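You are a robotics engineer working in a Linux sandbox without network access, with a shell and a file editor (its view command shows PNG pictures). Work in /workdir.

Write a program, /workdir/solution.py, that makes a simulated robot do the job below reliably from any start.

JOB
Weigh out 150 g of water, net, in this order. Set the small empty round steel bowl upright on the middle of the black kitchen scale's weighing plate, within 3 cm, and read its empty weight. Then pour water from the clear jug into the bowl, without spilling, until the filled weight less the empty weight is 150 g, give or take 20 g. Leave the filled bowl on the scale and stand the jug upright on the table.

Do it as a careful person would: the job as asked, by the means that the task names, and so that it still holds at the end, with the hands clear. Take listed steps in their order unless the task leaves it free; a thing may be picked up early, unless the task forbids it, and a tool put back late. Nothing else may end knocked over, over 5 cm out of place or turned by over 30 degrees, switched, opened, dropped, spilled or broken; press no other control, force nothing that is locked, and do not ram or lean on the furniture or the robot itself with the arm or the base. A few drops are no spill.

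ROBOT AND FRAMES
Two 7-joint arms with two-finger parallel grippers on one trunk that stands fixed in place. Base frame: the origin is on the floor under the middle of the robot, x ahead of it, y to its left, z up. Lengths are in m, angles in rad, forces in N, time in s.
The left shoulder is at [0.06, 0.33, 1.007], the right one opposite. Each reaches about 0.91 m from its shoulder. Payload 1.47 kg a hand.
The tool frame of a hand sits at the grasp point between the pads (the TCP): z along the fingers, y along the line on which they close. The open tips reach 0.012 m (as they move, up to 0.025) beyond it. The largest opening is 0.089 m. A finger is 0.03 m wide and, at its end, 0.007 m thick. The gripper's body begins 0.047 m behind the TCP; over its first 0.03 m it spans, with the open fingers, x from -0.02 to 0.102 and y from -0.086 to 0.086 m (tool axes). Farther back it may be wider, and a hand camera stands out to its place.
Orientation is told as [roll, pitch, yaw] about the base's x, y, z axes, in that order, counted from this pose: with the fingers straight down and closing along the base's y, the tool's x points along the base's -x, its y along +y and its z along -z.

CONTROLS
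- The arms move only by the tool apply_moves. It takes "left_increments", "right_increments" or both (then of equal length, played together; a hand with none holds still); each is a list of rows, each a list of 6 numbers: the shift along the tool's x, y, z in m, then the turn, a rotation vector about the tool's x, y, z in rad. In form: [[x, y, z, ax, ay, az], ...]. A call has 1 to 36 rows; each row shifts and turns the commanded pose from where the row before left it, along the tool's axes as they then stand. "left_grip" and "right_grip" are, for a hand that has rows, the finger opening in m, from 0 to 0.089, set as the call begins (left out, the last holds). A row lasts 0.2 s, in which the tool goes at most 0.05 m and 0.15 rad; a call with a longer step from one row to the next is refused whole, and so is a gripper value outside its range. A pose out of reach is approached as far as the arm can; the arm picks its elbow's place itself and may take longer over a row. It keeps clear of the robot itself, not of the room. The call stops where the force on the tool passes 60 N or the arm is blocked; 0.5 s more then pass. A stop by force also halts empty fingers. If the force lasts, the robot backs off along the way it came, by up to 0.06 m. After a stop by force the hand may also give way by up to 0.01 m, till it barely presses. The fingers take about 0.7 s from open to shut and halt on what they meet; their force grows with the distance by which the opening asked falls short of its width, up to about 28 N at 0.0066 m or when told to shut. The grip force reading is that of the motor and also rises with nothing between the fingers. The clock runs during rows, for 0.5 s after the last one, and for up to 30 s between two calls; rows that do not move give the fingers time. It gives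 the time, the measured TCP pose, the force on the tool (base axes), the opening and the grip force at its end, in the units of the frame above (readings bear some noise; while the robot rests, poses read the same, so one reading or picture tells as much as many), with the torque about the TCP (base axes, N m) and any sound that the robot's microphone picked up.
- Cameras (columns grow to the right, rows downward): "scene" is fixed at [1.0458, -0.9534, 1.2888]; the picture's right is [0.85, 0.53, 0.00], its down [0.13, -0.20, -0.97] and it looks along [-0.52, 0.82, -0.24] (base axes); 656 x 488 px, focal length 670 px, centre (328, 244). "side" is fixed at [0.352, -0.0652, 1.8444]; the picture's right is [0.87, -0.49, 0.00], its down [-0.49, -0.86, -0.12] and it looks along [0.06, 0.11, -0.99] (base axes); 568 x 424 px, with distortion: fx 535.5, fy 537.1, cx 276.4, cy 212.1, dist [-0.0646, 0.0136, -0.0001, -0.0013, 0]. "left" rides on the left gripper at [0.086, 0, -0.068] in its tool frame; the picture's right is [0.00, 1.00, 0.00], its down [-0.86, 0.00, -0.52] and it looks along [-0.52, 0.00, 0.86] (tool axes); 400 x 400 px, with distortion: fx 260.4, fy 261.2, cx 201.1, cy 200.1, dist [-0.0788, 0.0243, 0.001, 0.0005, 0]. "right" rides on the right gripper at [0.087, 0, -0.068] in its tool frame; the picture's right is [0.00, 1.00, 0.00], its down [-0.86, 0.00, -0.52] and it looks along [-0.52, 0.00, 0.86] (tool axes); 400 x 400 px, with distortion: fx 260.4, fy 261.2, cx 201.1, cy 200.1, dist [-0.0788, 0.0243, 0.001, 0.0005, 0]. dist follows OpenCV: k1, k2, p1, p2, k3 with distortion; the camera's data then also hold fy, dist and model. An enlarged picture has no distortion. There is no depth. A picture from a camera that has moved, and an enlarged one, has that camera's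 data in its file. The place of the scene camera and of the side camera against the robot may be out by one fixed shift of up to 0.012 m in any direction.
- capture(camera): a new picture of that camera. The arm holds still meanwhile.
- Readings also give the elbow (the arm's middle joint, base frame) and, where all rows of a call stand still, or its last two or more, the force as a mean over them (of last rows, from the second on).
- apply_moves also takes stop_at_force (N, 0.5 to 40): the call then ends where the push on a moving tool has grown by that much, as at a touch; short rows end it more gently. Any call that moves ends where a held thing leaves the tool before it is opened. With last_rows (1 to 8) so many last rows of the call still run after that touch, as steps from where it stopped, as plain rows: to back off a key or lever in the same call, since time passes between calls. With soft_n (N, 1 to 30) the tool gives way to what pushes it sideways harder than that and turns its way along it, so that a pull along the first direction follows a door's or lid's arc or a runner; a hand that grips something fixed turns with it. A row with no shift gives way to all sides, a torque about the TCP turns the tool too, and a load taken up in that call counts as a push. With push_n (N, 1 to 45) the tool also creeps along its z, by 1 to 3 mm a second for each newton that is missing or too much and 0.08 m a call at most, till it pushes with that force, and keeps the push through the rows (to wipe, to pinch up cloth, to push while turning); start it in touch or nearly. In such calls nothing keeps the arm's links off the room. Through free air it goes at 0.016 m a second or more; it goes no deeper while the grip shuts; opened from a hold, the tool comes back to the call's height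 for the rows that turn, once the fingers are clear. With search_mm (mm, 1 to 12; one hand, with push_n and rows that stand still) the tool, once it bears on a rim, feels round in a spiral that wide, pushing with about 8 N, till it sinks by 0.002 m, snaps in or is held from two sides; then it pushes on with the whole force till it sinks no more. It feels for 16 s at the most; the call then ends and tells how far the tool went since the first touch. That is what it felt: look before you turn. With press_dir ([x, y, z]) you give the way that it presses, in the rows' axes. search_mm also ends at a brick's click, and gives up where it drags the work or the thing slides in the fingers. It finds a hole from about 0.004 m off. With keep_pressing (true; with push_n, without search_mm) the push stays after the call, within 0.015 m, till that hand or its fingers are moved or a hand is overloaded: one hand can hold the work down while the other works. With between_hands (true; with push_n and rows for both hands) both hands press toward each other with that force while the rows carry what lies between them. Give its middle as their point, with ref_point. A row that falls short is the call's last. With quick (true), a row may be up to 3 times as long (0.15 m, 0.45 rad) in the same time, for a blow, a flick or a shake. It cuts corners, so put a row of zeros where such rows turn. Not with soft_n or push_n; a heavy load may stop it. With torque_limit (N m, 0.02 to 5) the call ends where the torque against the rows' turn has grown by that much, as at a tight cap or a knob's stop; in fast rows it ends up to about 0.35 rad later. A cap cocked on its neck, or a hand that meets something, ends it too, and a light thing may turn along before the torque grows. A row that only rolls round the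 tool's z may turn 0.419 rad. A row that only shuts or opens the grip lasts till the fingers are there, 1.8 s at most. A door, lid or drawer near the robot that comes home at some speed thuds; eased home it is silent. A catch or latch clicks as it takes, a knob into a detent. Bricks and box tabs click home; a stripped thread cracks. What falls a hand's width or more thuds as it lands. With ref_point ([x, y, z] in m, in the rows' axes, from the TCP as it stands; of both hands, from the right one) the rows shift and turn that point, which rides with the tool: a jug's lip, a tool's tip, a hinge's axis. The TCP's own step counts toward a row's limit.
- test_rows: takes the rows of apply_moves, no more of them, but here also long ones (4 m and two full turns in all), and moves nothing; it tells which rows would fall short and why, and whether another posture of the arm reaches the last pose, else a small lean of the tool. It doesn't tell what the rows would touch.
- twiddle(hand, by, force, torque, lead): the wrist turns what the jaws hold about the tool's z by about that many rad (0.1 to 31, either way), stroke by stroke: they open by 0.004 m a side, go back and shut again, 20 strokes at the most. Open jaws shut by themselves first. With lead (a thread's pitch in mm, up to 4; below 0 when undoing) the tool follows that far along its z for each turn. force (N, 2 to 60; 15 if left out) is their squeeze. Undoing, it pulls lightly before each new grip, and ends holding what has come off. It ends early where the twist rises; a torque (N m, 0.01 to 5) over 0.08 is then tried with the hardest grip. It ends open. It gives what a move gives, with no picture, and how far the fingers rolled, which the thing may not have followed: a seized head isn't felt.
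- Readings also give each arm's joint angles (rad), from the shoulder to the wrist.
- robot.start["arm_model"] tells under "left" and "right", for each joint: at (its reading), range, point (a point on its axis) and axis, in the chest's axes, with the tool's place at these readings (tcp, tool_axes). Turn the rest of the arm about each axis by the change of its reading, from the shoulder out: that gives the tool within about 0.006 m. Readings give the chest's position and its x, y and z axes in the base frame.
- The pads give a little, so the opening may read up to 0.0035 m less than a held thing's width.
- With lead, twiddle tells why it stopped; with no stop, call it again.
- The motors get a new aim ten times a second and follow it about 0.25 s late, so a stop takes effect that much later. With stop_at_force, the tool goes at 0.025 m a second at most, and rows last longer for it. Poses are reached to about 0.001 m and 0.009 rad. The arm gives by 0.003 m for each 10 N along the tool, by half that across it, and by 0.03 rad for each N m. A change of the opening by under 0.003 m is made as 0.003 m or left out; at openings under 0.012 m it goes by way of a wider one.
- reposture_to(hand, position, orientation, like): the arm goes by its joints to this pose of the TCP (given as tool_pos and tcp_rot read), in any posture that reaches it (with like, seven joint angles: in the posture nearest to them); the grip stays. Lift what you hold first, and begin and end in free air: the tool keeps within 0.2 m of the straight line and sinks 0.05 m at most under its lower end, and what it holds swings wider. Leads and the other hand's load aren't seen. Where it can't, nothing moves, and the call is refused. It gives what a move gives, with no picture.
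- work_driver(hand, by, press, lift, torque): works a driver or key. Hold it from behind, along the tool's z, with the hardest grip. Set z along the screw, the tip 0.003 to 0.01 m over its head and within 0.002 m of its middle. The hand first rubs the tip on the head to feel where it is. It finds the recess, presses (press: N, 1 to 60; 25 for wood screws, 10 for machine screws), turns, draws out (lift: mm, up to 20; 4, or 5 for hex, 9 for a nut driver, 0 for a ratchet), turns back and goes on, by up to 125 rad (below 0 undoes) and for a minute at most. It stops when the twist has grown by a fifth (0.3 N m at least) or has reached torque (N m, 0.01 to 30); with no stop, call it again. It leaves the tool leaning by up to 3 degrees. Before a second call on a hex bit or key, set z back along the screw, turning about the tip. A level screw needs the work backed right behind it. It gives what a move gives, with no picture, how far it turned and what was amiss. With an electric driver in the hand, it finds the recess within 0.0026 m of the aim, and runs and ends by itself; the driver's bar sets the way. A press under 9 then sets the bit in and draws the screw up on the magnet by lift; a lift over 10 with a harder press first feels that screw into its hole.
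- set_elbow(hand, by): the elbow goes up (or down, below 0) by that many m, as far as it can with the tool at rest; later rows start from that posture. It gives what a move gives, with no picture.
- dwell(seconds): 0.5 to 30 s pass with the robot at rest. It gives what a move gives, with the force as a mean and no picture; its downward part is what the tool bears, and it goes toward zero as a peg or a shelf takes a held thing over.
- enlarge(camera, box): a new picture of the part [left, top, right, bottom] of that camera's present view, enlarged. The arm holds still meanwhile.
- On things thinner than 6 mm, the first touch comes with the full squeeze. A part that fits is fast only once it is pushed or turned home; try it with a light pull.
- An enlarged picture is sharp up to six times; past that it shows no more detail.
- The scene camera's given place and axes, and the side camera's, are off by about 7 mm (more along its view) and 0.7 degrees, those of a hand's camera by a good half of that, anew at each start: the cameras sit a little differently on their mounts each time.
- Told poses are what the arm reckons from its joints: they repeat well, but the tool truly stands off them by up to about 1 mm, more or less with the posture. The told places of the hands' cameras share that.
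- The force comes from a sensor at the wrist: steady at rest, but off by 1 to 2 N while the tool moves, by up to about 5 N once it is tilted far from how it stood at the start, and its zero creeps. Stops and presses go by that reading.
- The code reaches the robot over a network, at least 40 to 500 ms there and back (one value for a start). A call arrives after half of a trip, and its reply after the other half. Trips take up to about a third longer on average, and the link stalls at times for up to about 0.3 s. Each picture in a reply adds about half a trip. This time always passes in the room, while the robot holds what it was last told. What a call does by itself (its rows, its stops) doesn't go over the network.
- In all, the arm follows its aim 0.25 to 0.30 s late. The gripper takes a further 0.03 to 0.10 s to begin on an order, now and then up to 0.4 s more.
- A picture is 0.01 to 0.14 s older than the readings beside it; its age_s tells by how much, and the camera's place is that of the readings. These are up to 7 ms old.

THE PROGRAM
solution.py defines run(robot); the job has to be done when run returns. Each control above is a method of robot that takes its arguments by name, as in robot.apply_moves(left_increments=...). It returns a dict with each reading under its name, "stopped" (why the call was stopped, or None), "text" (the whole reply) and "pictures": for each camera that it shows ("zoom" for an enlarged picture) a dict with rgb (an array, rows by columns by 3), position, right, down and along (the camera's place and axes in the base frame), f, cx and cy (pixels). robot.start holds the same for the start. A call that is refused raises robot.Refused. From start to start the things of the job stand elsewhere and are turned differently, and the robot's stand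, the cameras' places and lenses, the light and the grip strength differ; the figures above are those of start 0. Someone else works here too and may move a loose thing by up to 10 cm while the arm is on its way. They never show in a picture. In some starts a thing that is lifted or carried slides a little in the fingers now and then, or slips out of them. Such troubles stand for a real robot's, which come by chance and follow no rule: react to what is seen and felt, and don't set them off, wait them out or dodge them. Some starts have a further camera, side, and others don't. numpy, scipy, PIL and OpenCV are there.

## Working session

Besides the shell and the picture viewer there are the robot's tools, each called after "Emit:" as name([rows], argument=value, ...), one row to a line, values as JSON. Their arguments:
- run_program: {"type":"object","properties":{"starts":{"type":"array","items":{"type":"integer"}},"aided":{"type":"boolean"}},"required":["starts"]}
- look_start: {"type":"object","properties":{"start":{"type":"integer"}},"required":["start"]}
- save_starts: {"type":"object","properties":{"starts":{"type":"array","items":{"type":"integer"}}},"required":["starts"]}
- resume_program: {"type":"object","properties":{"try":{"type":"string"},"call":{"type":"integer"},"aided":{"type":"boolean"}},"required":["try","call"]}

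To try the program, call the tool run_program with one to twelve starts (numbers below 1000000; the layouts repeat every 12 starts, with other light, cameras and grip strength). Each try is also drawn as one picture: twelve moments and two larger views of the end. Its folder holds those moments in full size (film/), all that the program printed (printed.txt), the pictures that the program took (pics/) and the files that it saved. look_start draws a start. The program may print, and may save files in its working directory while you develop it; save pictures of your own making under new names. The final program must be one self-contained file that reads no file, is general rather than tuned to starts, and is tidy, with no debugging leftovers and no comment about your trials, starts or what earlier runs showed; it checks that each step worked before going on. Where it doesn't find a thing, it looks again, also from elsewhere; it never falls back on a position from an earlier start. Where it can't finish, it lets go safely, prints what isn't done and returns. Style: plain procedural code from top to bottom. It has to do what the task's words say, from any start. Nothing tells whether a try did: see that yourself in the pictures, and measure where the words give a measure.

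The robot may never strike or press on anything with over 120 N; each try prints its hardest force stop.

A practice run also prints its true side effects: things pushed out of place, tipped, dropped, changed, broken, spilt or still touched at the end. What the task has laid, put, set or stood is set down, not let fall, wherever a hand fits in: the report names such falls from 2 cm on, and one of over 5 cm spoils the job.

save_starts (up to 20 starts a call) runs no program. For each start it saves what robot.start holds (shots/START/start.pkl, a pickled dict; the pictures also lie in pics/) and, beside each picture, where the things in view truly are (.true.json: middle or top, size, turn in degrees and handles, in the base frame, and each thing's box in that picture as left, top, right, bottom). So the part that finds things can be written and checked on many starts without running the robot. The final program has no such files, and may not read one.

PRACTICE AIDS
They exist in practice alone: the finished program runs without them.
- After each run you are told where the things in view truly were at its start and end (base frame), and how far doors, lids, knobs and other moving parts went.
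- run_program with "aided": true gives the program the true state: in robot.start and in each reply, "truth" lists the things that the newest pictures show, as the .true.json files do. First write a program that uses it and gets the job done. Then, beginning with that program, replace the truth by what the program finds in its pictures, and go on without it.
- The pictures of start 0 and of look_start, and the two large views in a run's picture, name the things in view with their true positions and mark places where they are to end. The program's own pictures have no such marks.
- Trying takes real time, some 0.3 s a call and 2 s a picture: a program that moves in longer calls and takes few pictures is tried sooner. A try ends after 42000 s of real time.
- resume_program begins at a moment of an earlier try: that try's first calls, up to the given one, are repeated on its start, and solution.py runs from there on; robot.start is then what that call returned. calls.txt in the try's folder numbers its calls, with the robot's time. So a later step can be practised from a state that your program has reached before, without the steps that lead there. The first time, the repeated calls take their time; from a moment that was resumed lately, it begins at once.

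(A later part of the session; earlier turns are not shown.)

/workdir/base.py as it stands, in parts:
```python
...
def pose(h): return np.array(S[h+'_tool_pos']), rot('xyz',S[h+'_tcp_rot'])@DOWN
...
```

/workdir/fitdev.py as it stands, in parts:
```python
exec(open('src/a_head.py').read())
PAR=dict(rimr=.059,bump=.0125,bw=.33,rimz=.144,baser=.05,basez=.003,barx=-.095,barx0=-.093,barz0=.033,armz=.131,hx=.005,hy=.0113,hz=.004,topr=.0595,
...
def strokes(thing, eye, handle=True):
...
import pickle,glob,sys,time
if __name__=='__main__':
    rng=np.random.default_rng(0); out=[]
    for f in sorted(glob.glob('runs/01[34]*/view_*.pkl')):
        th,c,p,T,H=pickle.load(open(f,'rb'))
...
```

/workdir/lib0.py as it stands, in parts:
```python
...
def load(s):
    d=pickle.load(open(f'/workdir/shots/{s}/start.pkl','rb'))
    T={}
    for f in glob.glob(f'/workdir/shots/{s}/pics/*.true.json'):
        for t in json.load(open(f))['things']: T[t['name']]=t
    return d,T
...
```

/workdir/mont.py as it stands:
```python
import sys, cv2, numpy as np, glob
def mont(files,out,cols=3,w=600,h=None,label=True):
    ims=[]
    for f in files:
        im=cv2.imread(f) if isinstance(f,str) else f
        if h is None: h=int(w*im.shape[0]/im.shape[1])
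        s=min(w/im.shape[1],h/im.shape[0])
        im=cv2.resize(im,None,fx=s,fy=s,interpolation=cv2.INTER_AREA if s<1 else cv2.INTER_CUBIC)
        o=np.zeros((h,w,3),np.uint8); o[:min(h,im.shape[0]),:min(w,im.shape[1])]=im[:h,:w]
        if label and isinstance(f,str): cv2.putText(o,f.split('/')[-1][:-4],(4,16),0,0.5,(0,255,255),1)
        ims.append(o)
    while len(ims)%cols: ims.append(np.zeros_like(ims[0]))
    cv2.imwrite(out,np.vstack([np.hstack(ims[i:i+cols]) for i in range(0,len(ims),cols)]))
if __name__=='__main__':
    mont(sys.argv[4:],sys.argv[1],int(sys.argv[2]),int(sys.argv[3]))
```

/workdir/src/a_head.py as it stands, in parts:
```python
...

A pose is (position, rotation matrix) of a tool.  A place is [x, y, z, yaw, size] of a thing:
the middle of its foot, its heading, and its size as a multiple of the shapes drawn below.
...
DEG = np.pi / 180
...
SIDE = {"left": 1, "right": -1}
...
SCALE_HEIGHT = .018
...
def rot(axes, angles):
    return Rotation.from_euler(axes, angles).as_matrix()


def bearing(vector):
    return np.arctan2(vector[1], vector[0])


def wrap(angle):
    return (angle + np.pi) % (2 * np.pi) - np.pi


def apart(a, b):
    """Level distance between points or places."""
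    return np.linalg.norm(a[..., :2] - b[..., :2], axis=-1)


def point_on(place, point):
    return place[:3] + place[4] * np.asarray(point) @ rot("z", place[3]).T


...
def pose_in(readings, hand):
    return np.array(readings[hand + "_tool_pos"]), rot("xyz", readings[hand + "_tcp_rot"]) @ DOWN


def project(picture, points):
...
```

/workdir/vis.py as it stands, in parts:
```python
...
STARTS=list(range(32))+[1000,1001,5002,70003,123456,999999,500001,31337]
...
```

View /workdir/v/b_bowl.png

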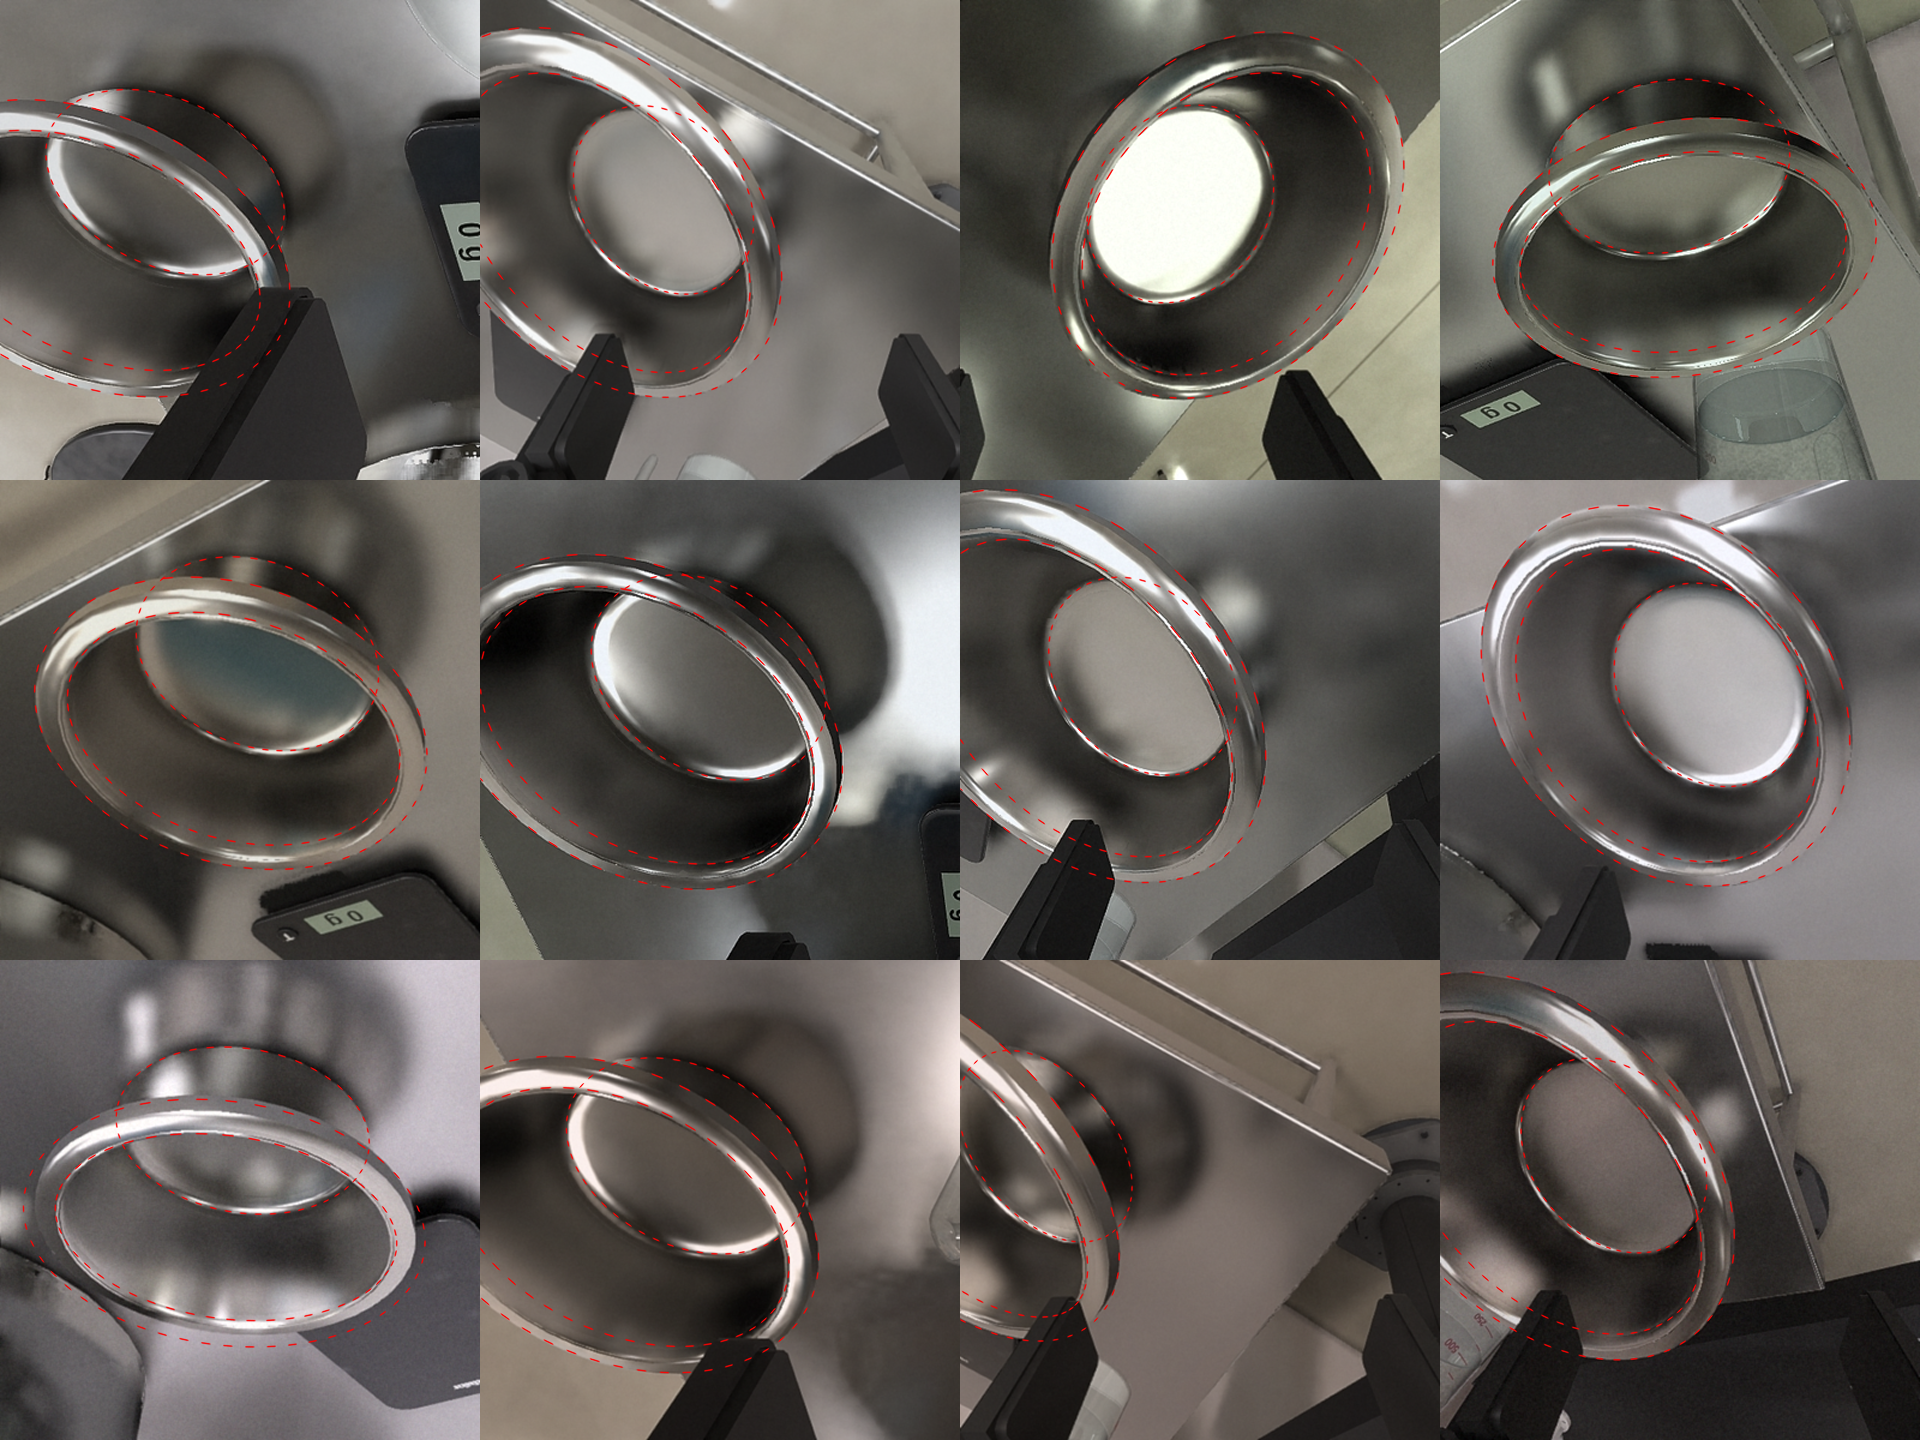

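```bash
cd /workdir && cat > src/b_fit.py <<'E'


# ---------------------------------------------------------------- shapes, and matching them to pictures

def line(corners, step=.008):
    """A line through these corners, cut into short strokes."""
    points = np.vstack([np.linspace(a, b, int(np.linalg.norm(b - a) / step) + 1, endpoint=False)
                        for a, b in itertools.pairwise(np.array(corners))] + [corners[-1]])
    return np.stack([points[:-1], points[1:]], 1)


def ring(radius, height, spout=0.):
    angle = np.linspace(-np.pi, np.pi, 49)
    radius = radius + spout * np.exp(-(angle / .33) ** 2)
    points = np.c_[radius * np.cos(angle), radius * np.sin(angle), np.full(49, height)]
    return np.stack([points[:-1], points[1:]], 1)


def oblong(side, front, back, height, step):
    return line([(x, y, height) for x, y in
                 [(-side, front), (side, front), (side, back), (-side, back), (-side, front)]], step)


def flanks(core, girth, eye):
    """The two outlines of a tube with these half widths."""
    across = np.cross(core[:, 1] - core[:, 0], eye - core.mean(1))[:, None] * girth
    across *= girth / np.linalg.norm(across, axis=-1, keepdims=True)
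    return core + across, core - across


HANDLE = line([(-.093, 0, .033), (-.095, 0, .117), (-.091, 0, .127), (-.081, 0, .131), (-.06, 0, .131)], .006)


def shape_of(thing, place, picture, rough=False):
    """The strokes that a thing shows to a camera, in its own axes.  A rough jug is just its round body."""
    eye = (picture["position"] - place[:3]) @ rot("z", place[3]) / place[4]
    if thing == "scale":
        return np.vstack([oblong(.085, -.128, .092, .016, .016), oblong(.03, -.117, -.093, SCALE_HEIGHT, .005)])
    if thing == "bowl":
        return np.vstack([ring(.0703, .002), ring(.089, .078), flanks(ring(.095, .073), .0075, eye)[0]])
    parts = [ring(.05, .003), ring(.059, .144, spout=0 if rough else .0125)]
    graze = (.05 + .065 * eye[2]) / np.hypot(*eye[:2])
    if graze < 1:
        wall = line([(.05, 0, 0), (.058, 0, .123)])
        parts += [wall @ rot("z", bearing(eye) + side * np.arccos(graze)).T for side in (-1, 1)]
    if not rough:
        parts += flanks(HANDLE, np.array([.005, .0113, .004]), eye)
    return np.vstack(parts)


def edges(picture, blur):
    """The direction of the picture's edges, as vectors at twice their angle; faint edges count in full."""
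    down, across = np.gradient(cv2.GaussianBlur(picture["rgb"].astype(np.float32).mean(2), (0, 0), SIG))
    field = (across + 1j * down) ** 2
    field /= abs(field) + max(KK * np.median(abs(field)), FLOOR)
    return cv2.GaussianBlur(np.dstack([field.real, field.imag]), (0, 0), blur)
SIG,KK,FLOOR=.8,9,.3


def match(picture, field, shape, candidates):
    """For each candidate place, how well the edges run along the part of the shape in view: 1 at best."""
    x, y, z, yaw, size = candidates.T[..., None, None]
    level = (shape[..., 0] + 1j * shape[..., 1]) * size * np.exp(1j * yaw)
    ends = project(picture, np.stack([x + level.real, y + level.imag, z + size * shape[..., 2]], -1))
    angle = 2 * np.angle((ends[:, :, 1] - ends[:, :, 0]) @ [1, 1j])
    seen = cv2.remap(field, ends.mean(2).astype(np.float32), None, cv2.INTER_LINEAR)
    in_view = np.maximum(seen.any(2).sum(1), .7 * len(shape))
    return -(seen[..., 0] * np.cos(angle) + seen[..., 1] * np.sin(angle)).sum(1) / in_view


def best_near(picture, field, thing, place, step, counts, rough=False):
    """The best (score, place) on a grid of so many steps to either side, in each number of a place."""
    grid = np.array(list(itertools.product(*(range(-count, count + 1) for count in counts))))
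    candidates = place + step * grid * [1, 1, 1, 12, 8]
    scores = match(picture, field, shape_of(thing, place, picture, rough), candidates)
    return scores.max(), candidates[scores.argmax()]


def fit(pictures, thing, guess):
    """The best (score, place) near a guess, for each close-up.  They all vote on the jug's heading."""
    millimetres = [picture["f"] / np.linalg.norm(picture["position"] - guess[:3]) / 1000 for picture in pictures]
    spots = [best_near(picture, edges(picture, B0 * mm), thing, guess, .003,
                       (8, 8, 0, 3 * (thing == "scale"), 2), rough=True)[1]
             for picture, mm in zip(pictures, millimetres)]
    fields = [edges(picture, B1 * mm) for picture, mm in zip(pictures, millimetres)]
    options = [[best_near(picture, field, thing, spot + [0, 0, 0, turn * DEG, 0], .0015, (2, 2, 0, 0, 1))
                for picture, field, spot in zip(pictures, fields, spots)]
               for turn in (range(0, 360, 3) if thing == "jug" else [0])]
    fits = max(options, key=lambda option: sum(score for score, _ in option))
    DBG[:]=[sum(s for s,_ in o) for o in options]
    for step in (.001, .001, .0005, .0005):
        fits = [best_near(picture, field, thing, place, step, (1, 1, 0, int(thing != "bowl"), 1))
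                for picture, field, (_, place) in zip(pictures, fields, fits)]
    return fits
B0,B1,DBG=1.5,.7,[]
E
cat > ev.py <<'E'
import os; os.environ['OMP_NUM_THREADS']=os.environ['OPENBLAS_NUM_THREADS']='1'
exec(open('src/a_head.py').read()+open('src/b_fit.py').read())
import pickle,glob,sys,time
cv2.setNumThreads(1)
def draw(p,thing,P,k=1.2,col=(0,0,255)):
    im=cv2.resize(p['rgb'][...,::-1],None,fx=k,fy=k,interpolation=cv2.INTER_CUBIC)
    for a,b in (project(p,point_on(P,shape_of(thing,P,p)))+.5)*k-.5:
        a,b=a*.7+b*.3,a*.3+b*.7
        cv2.line(im,tuple((a*16).astype(int)),tuple((b*16).astype(int)),col,1,cv2.LINE_AA,4)
    return im
if __name__=='__main__':
    if len(sys.argv)>2: exec(sys.argv[2])
    rng=np.random.default_rng(0); R={}
    for f in sorted(glob.glob('runs/01[34]*/view_*.pkl')):
        th,c,p,T,H=pickle.load(open(f,'rb'))
        if th not in sys.argv[1]: continue
        g=T+np.r_[rng.uniform(-.01,.01,2),0,{'jug':rng.uniform(0,6),'bowl':0,'scale':rng.uniform(-.07,.07)}[th],0]
        t=time.time(); (s,P),=fit([p],th,g); t=time.time()-t
        D=np.roll(DBG,-np.argmax(DBG)); m=D[0]-D[7:-6].max() if th=='jug' else 0
        a=rng.uniform(0,7); (s2,P2),=fit([p],th,T+np.r_[np.cos(a),np.sin(a),0,0,0]*rng.uniform(.045,.1))
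        if apart(P2,P)<.005: s2=0
        near=np.linalg.norm(p['position'][2]-T[2])<.35
        R.setdefault(c+('_near' if near else ''),[]).append((f[5:-4].replace('view_',''),apart(P,T)*1000,wrap(P[3]-T[3])/DEG,P[4],s,m,s2,t))
    for c,r in R.items():
        A=np.array([x[1:] for x in r]); bad=(A[:,0]>(25 if c=='scene' else 10))|(abs(A[:,1])>5)
        print(c,len(r),'bad',bad.sum(),'err med %.1f max %.1f'%(np.median(A[~bad,0]),A[~bad,0].max()),'size %.3f+-%.3f'%(A[~bad,2].mean(),A[~bad,2].std()),'score',np.sort(A[~bad,3])[[0,1,2,(~bad).sum()//2]].round(2),'margin',np.sort(A[~bad,4])[[0,1,2,(~bad).sum()//2]].round(2),'false',np.sort(A[:,5])[[len(r)//2,-3,-2,-1]].round(2),'t %.2f'%A[:,6].mean())
        if c!='scene':
            for i in np.nonzero(bad)[0]: print('    ',r[i][0],A[i,:5].round(2).tolist())
E
python3 ev.py jug > v/j.txt & python3 ev.py bowl; python3 ev.py scale; wait; cat v/j.txt
```

```text
left 17 bad 1 err med 4.9 max 8.4 size 0.994+-0.010 score [0.38 0.4  0.43 0.55] margin [0. 0. 0. 0.] false [0.11 0.23 0.33 0.44] t 0.12
     014_start13/01_bowl_left [15.02, 0.0, 0.97, 0.36, 0.0]
right 22 bad 6 err med 5.0 max 9.0 size 0.992+-0.009 score [0.47 0.49 0.5  0.53] margin [0. 0. 0. 0.] false [0.13 0.26 0.27 0.28] t 0.11
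     013_start0/25_bowl_right [10.38, 0.0, 0.98, 0.42, 0.0]
     013_start11/15_bowl_right [10.64, 0.0, 1.0, 0.45, 0.0]
     013_start11/25_bowl_right [12.05, 0.0, 1.0, 0.44, 0.0]
     013_start11/35_bowl_right [10.44, 0.0, 1.0, 0.46, 0.0]
     013_start11/46_bowl_right [11.02, 0.0, 1.0, 0.49, 0.0]
     014_start22/01_bowl_right [12.3, 0.0, 0.96, 0.52, 0.0]
scene 22 bad 6 err med 13.8 max 24.6 size 0.997+-0.022 score [0.26 0.39 0.46 0.55] margin [0. 0. 0. 0.] false [0.12 0.27 0.29 0.43] t 0.13
right_near 16 bad 0 err med 2.8 max 9.6 size 0.986+-0.029 score [0.57 0.57 0.57 0.64] margin [0. 0. 0. 0.] false [0.11 0.21 0.23 0.31] t 0.11
left_near 13 bad 0 err med 3.4 max 8.6 size 0.996+-0.024 score [0.38 0.46 0.53 0.64] margin [0. 0. 0. 0.] false [0.12 0.19 0.3  0.35] t 0.11
left 22 bad 1 err med 4.0 max 9.2 size 1.001+-0.015 score [0.33 0.36 0.37 0.62] margin [0. 0. 0. 0.] false [0.18 0.25 0.27 0.28] t 0.40
     014_start13/07_scale_left [11.4, 0.07, 0.97, 0.65, 0.0]
right 24 bad 11 err med 8.0 max 8.7 size 1.003+-0.013 score [0.35 0.52 0.7  0.74] margin [0. 0. 0. 0.] false [0.28 0.37 0.4  0.44] t 0.36
     013_start0/08_scale_right [11.55, 0.74, 0.99, 0.7, 0.0]
     013_start0/18_scale_right [12.0, 1.11, 0.99, 0.66, 0.0]
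     013_start0/31_scale_right [11.94, 0.99, 0.99, 0.67, 0.0]
     013_start11/08_scale_right [10.7, 0.67, 1.02, 0.77, 0.0]
     013_start11/12_scale_right [10.45, 0.87, 1.01, 0.46, 0.0]
     013_start11/21_scale_right [10.76, 0.64, 1.01, 0.64, 0.0]
     013_start11/31_scale_right [11.73, 0.33, 1.02, 0.63, 0.0]
     013_start11/41_scale_right [10.31, 0.88, 1.01, 0.65, 0.0]
     013_start11/52_scale_right [11.23, 0.53, 1.02, 0.64, 0.0]
     014_start13/08_scale_right [15.84, 0.64, 1.02, 0.71, 0.0]
     014_start22/07_scale_right [26.21, -0.88, 0.95, 0.77, 0.0]
scene 25 bad 4 err med 15.9 max 23.7 size 1.002+-0.025 score [0.24 0.31 0.44 0.54] margin [0. 0. 0. 0.] false [0.19 0.38 0.42 0.7 ] t 0.37
left 23 bad 2 err med 3.4 max 6.4 size 1.007+-0.010 score [0.43 0.43 0.46 0.52] margin [0.01 0.03 0.05 0.08] false [0.19 0.28 0.29 0.29] t 0.70
     014_start13/04_jug_left [10.02, 0.4, 1.0, 0.41, 0.03]
     014_start21/03_jug_left [2.41, -139.45, 1.0, 0.4, 0.02]
right 25 bad 4 err med 5.4 max 9.4 size 0.998+-0.007 score [0.3  0.31 0.36 0.44] margin [0.   0.01 0.04 0.08] false [0.18 0.25 0.26 0.31] t 0.73
     014_start13/05_jug_right [17.47, 1.96, 1.01, 0.37, 0.02]
     014_start18/05_jug_right [12.72, -0.05, 1.01, 0.52, 0.07]
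     014_start19/05_jug_right [10.51, -0.19, 1.0, 0.43, 0.08]
     014_start22/04_jug_right [20.42, 6.34, 0.95, 0.35, 0.05]
scene 25 bad 10 err med 13.8 max 24.9 size 0.999+-0.015 score [0.33 0.34 0.36 0.49] margin [0.01 0.04 0.04 0.08] false [0.17 0.28 0.28 0.33] t 0.74
left_near 33 bad 4 err med 3.7 max 7.5 size 1.006+-0.014 score [0.42 0.42 0.42 0.49] margin [0.02 0.04 0.04 0.08] false [0.18 0.27 0.32 0.34] t 0.67
     013_start4/24_jug_left [0.73, 134.43, 0.98, 0.42, 0.0]
     014_start15/12_jug_left [3.32, -22.67, 1.02, 0.42, 0.02]
     014_start16/13_jug_left [7.8, 48.3, 1.04, 0.37, 0.05]
     014_start22/12_jug_left [3.63, 108.12, 1.0, 0.39, 0.05]Traceback (most recent call last):
  File "/workdir/ev.py", line 26, in <module>
    print(c,len(r),'bad',bad.sum(),'err med %.1f max %.1f'%(np.median(A[~bad,0]),A[~bad,0].max()),'size %.3f+-%.3f'%(A[~bad,2].mean(),A[~bad,2].std()),'score',np.sort(A[~bad,3])[[0,1,2,(~bad).sum()//2]].round(2),'margin',np.sort(A[~bad,4])[[0,1,2,(~bad).sum()//2]].round(2),'false',np.sort(A[:,5])[[len(r)//2,-3,-2,-1]].round(2),'t %.2f'%A[:,6].mean())
                                                                                                                                                               ~~~~~~~~~~~~~~~~~~^^^^^^^^^^^^^^^^^^^^^^^^^
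IndexError: index 1 is out of bounds for axis 0 with size 1
```

```bash
cd /workdir && cat > t.py <<'E'
from ev import *
from lib0 import load
from mont import mont
ims=[]
for s in (13,22,12,20):
    d,T=load(s)
    for h in SIDE:
        p=d['pictures'][h]; pos,ax=pose_in(d,h)
        print(s,h,np.round((p['position']-pos)@ax,4),np.round(p['along']@ax,3),np.round(p['right']@ax,3),p['f'],p['cx'],p['cy'],d[h+'_finger_gap'])
        im=(255*(p['rgb'][200:,:,::-1]/255.)**.5).astype(np.uint8)
        ims.append(im)
mont(ims,'v/a.png',2,800,400)
E
python3 t.py
```

```text
13 left [ 0.0869  0.001  -0.0698] [-0.518  0.     0.855] [-0.001  1.    -0.001] 260.4 201.1 200.1 0.0888
13 right [ 0.0865  0.0004 -0.0669] [-0.518 -0.001  0.856] [-0.001  1.     0.   ] 260.4 201.1 200.1 0.0888
22 left [ 0.0869  0.0008 -0.0697] [-0.515  0.001  0.857] [ 0.     1.    -0.001] 260.4 201.1 200.1 0.0888
22 right [ 0.0897  0.0004 -0.0653] [-0.515 -0.     0.857] [-0.001  1.    -0.   ] 260.4 201.1 200.1 0.0888
12 left [ 0.0868  0.001  -0.0698] [-0.519 -0.001  0.855] [0.    1.    0.002] 260.4 201.1 200.1 0.0889
12 right [ 0.0865  0.0003 -0.0669] [-0.518 -0.001  0.856] [0.002 1.    0.002] 260.4 201.1 200.1 0.0889
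20 left [ 0.0868  0.0007 -0.0698] [-0.519  0.001  0.855] [ 0.002  1.    -0.   ] 260.4 201.1 200.1 0.0889
20 right [ 0.0867  0.0002 -0.0672] [-0.517  0.001  0.856] [ 0.002  1.    -0.001] 260.4 201.1 200.1 0.0889
```

View /workdir/v/a.png

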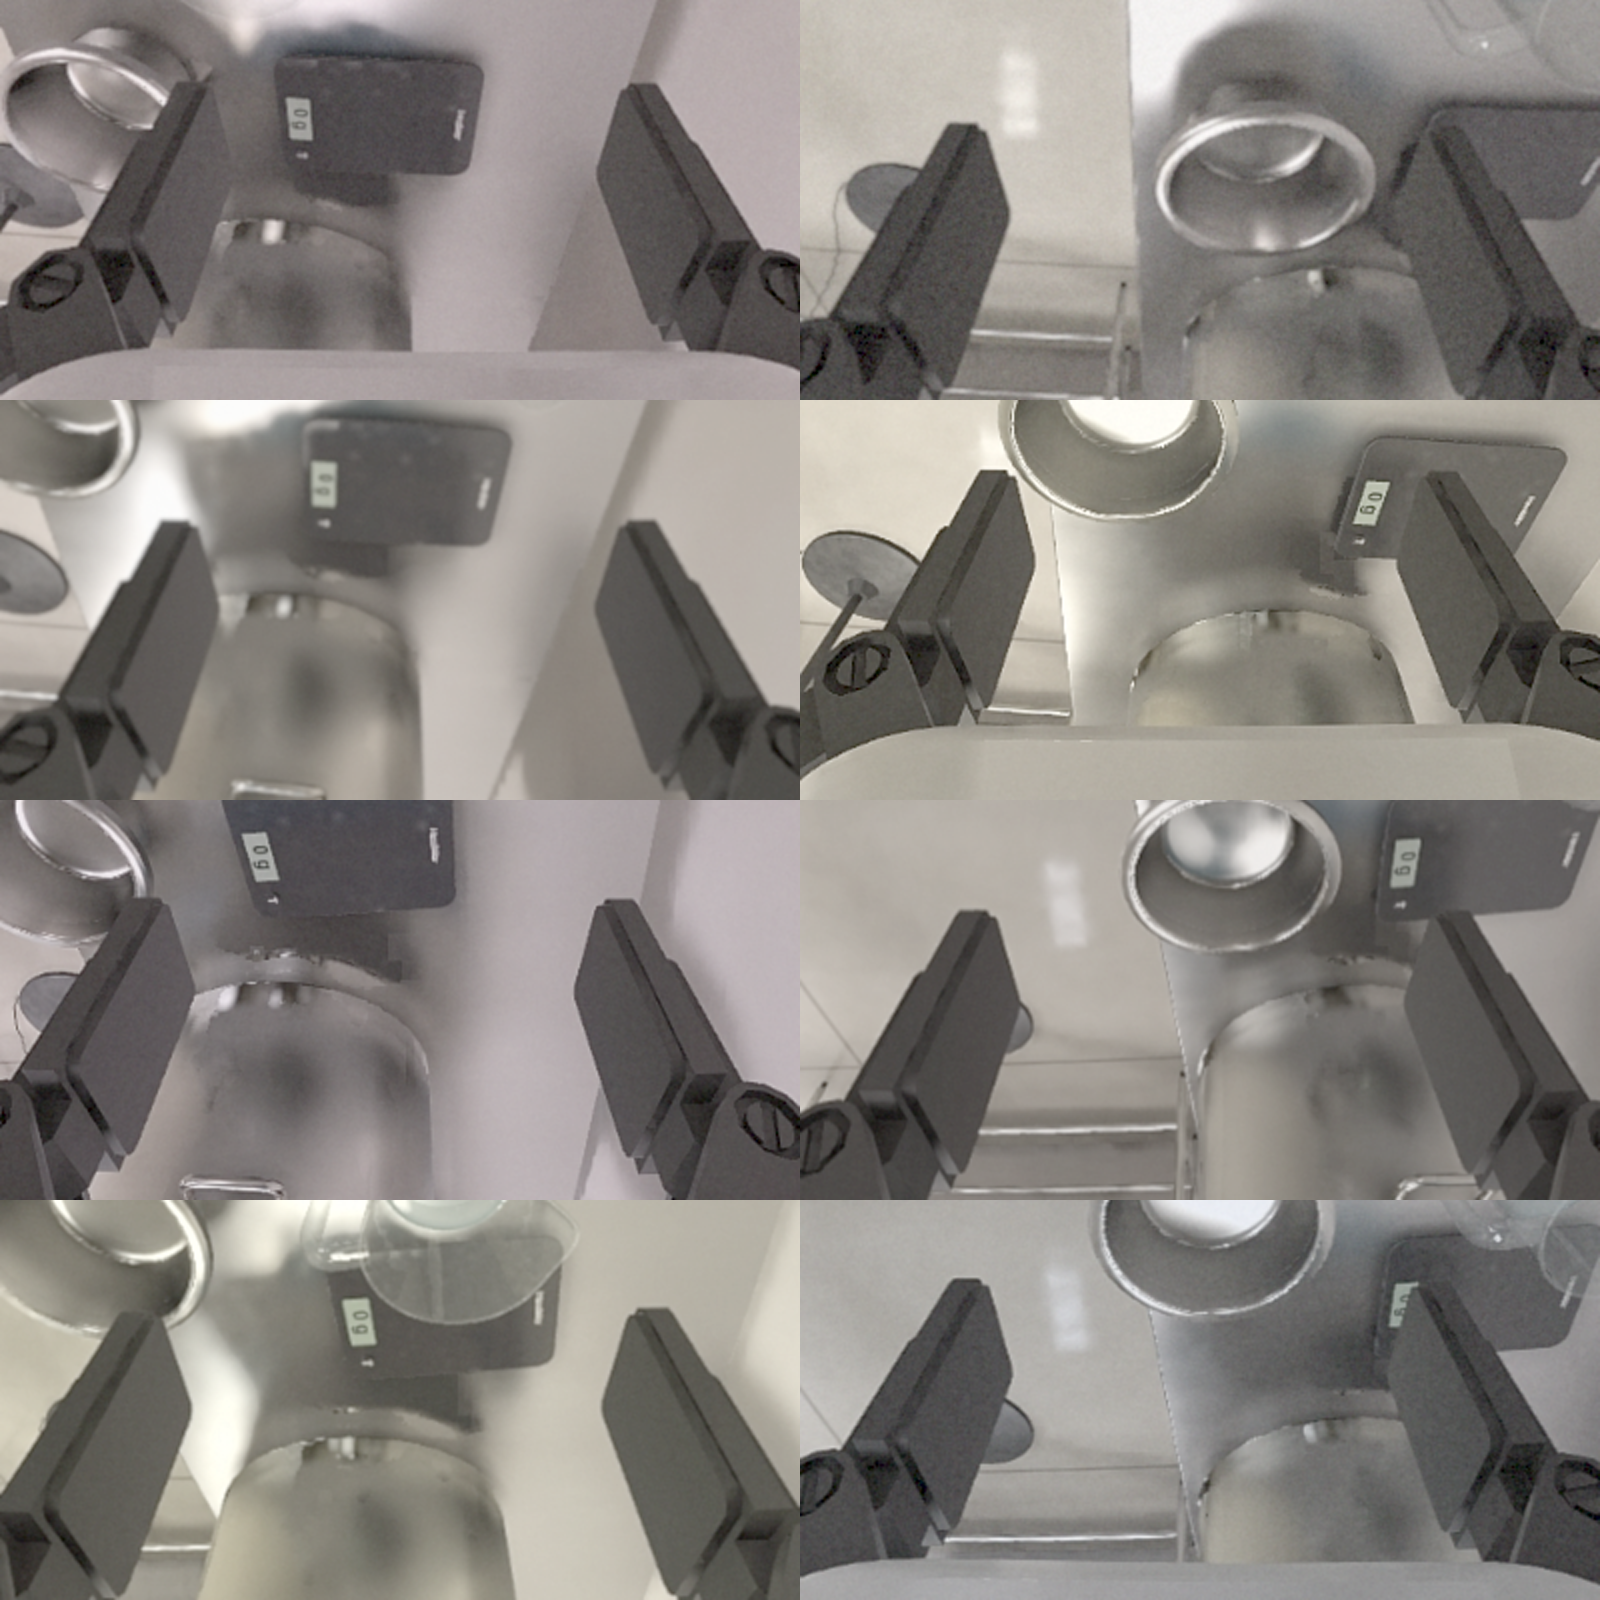

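```bash
cd /workdir && cat > fing.py <<'E'
from ev import *
from lib0 import load
from vis import STARTS
from mont import mont
Q=dict(x=.015,yi=.0444,yo=.0515,zt=.012,x2=.015,zt2=.012)
def fshape():
    f=np.vstack([line([(-Q['x'],Q['yi'],-.03),(-Q['x'],Q['yi'],Q['zt']),(Q['x'],Q['yi'],Q['zt'])],.002),line([(Q['x2'],Q['yi'],Q['zt2']),(Q['x2'],Q['yo'],Q['zt2']),(Q['x2'],Q['yo'],-.003)],.001)])
    return np.vstack([f,f*[1,-1,1]])
def intool(p,pose):
    q=dict(p); q['position']=(p['position']-pose[0])@pose[1]
    for k in('right','down','along'): q[k]=p[k]@pose[1]
    return q
def cal(q,F=None):
    P=np.array([0,0,0,0,1.])
    for step,n,blur in((.0015,8,2),(.0004,4,.7)):
        G=P+step*np.array(list(itertools.product(*[range(-n,n+1)]*3,[0],[0])))
        s=match(q,edges(q,blur),fshape(),G); P=G[s.argmax()]
    return P,s.max()
if __name__=='__main__':
    V=[]
    for s in STARTS:
        d,T=load(s)
        for h in SIDE:
            q=intool(d['pictures'][h],pose_in(d,h)); V.append([q,edges(q,.7),*cal(q)])
    for it in range(4):
        O=np.array([v[2][:3] for v in V]); print('mean',O.mean(0).round(4),'sd',O.std(0).round(4),'max',abs(O).max(0).round(4),'score',np.sort([v[3] for v in V])[[0,1,2,40]].round(2),Q,flush=True)
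        for k in ('x','yo','x2','zt2'):
            v0=Q[k]; r=[]
            for dd in range(-4,5): Q[k]=v0+dd*.0002; r.append(np.mean([match(q,F,fshape(),P[None])[0] for q,F,P,s in V]))
            Q[k]=round(float(v0+(np.argmax(r)-4)*.0002),5)
        for v in V: v[2:]=cal(v[0])
    ims=[]
    for q,F,P,s in sorted(V,key=lambda v:v[3])[:6]:
        k=2.4; im=cv2.resize(q['rgb'][...,::-1],None,fx=k,fy=k)
        for a in (project(q,point_on(P,fshape().mean(1)))+.5)*k-.5: cv2.circle(im,tuple((a*16).astype(int)),12,(0,0,255),-1,cv2.LINE_AA,4)
        ims.append(im[480:])
    mont(ims,'v/a.png',2,960,480)
E
python3 fing.py
```

```text
mean [ 0.0007  0.0005 -0.0013] sd [0.003  0.0022 0.0047] max [0.0079 0.0049 0.0128] score [0.51 0.54 0.56 0.71] {'x': 0.015, 'yi': 0.0444, 'yo': 0.0515, 'zt': 0.012, 'x2': 0.015, 'zt2': 0.012}
mean [ 0.0006  0.0005 -0.0011] sd [0.003  0.0022 0.0048] max [0.0079 0.0049 0.0128] score [0.51 0.54 0.56 0.72] {'x': 0.0148, 'yi': 0.0444, 'yo': 0.0515, 'zt': 0.012, 'x2': 0.015, 'zt2': 0.0118}
mean [ 0.0006  0.0005 -0.0011] sd [0.003  0.0022 0.0047] max [0.0079 0.0049 0.0124] score [0.51 0.54 0.56 0.72] {'x': 0.0148, 'yi': 0.0444, 'yo': 0.0515, 'zt': 0.012, 'x2': 0.015, 'zt2': 0.0116}
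mean [ 0.0006  0.0005 -0.0011] sd [0.003  0.0022 0.0047] max [0.0079 0.0049 0.0124] score [0.51 0.54 0.56 0.72] {'x': 0.0148, 'yi': 0.0444, 'yo': 0.0515, 'zt': 0.012, 'x2': 0.015, 'zt2': 0.0116}
```

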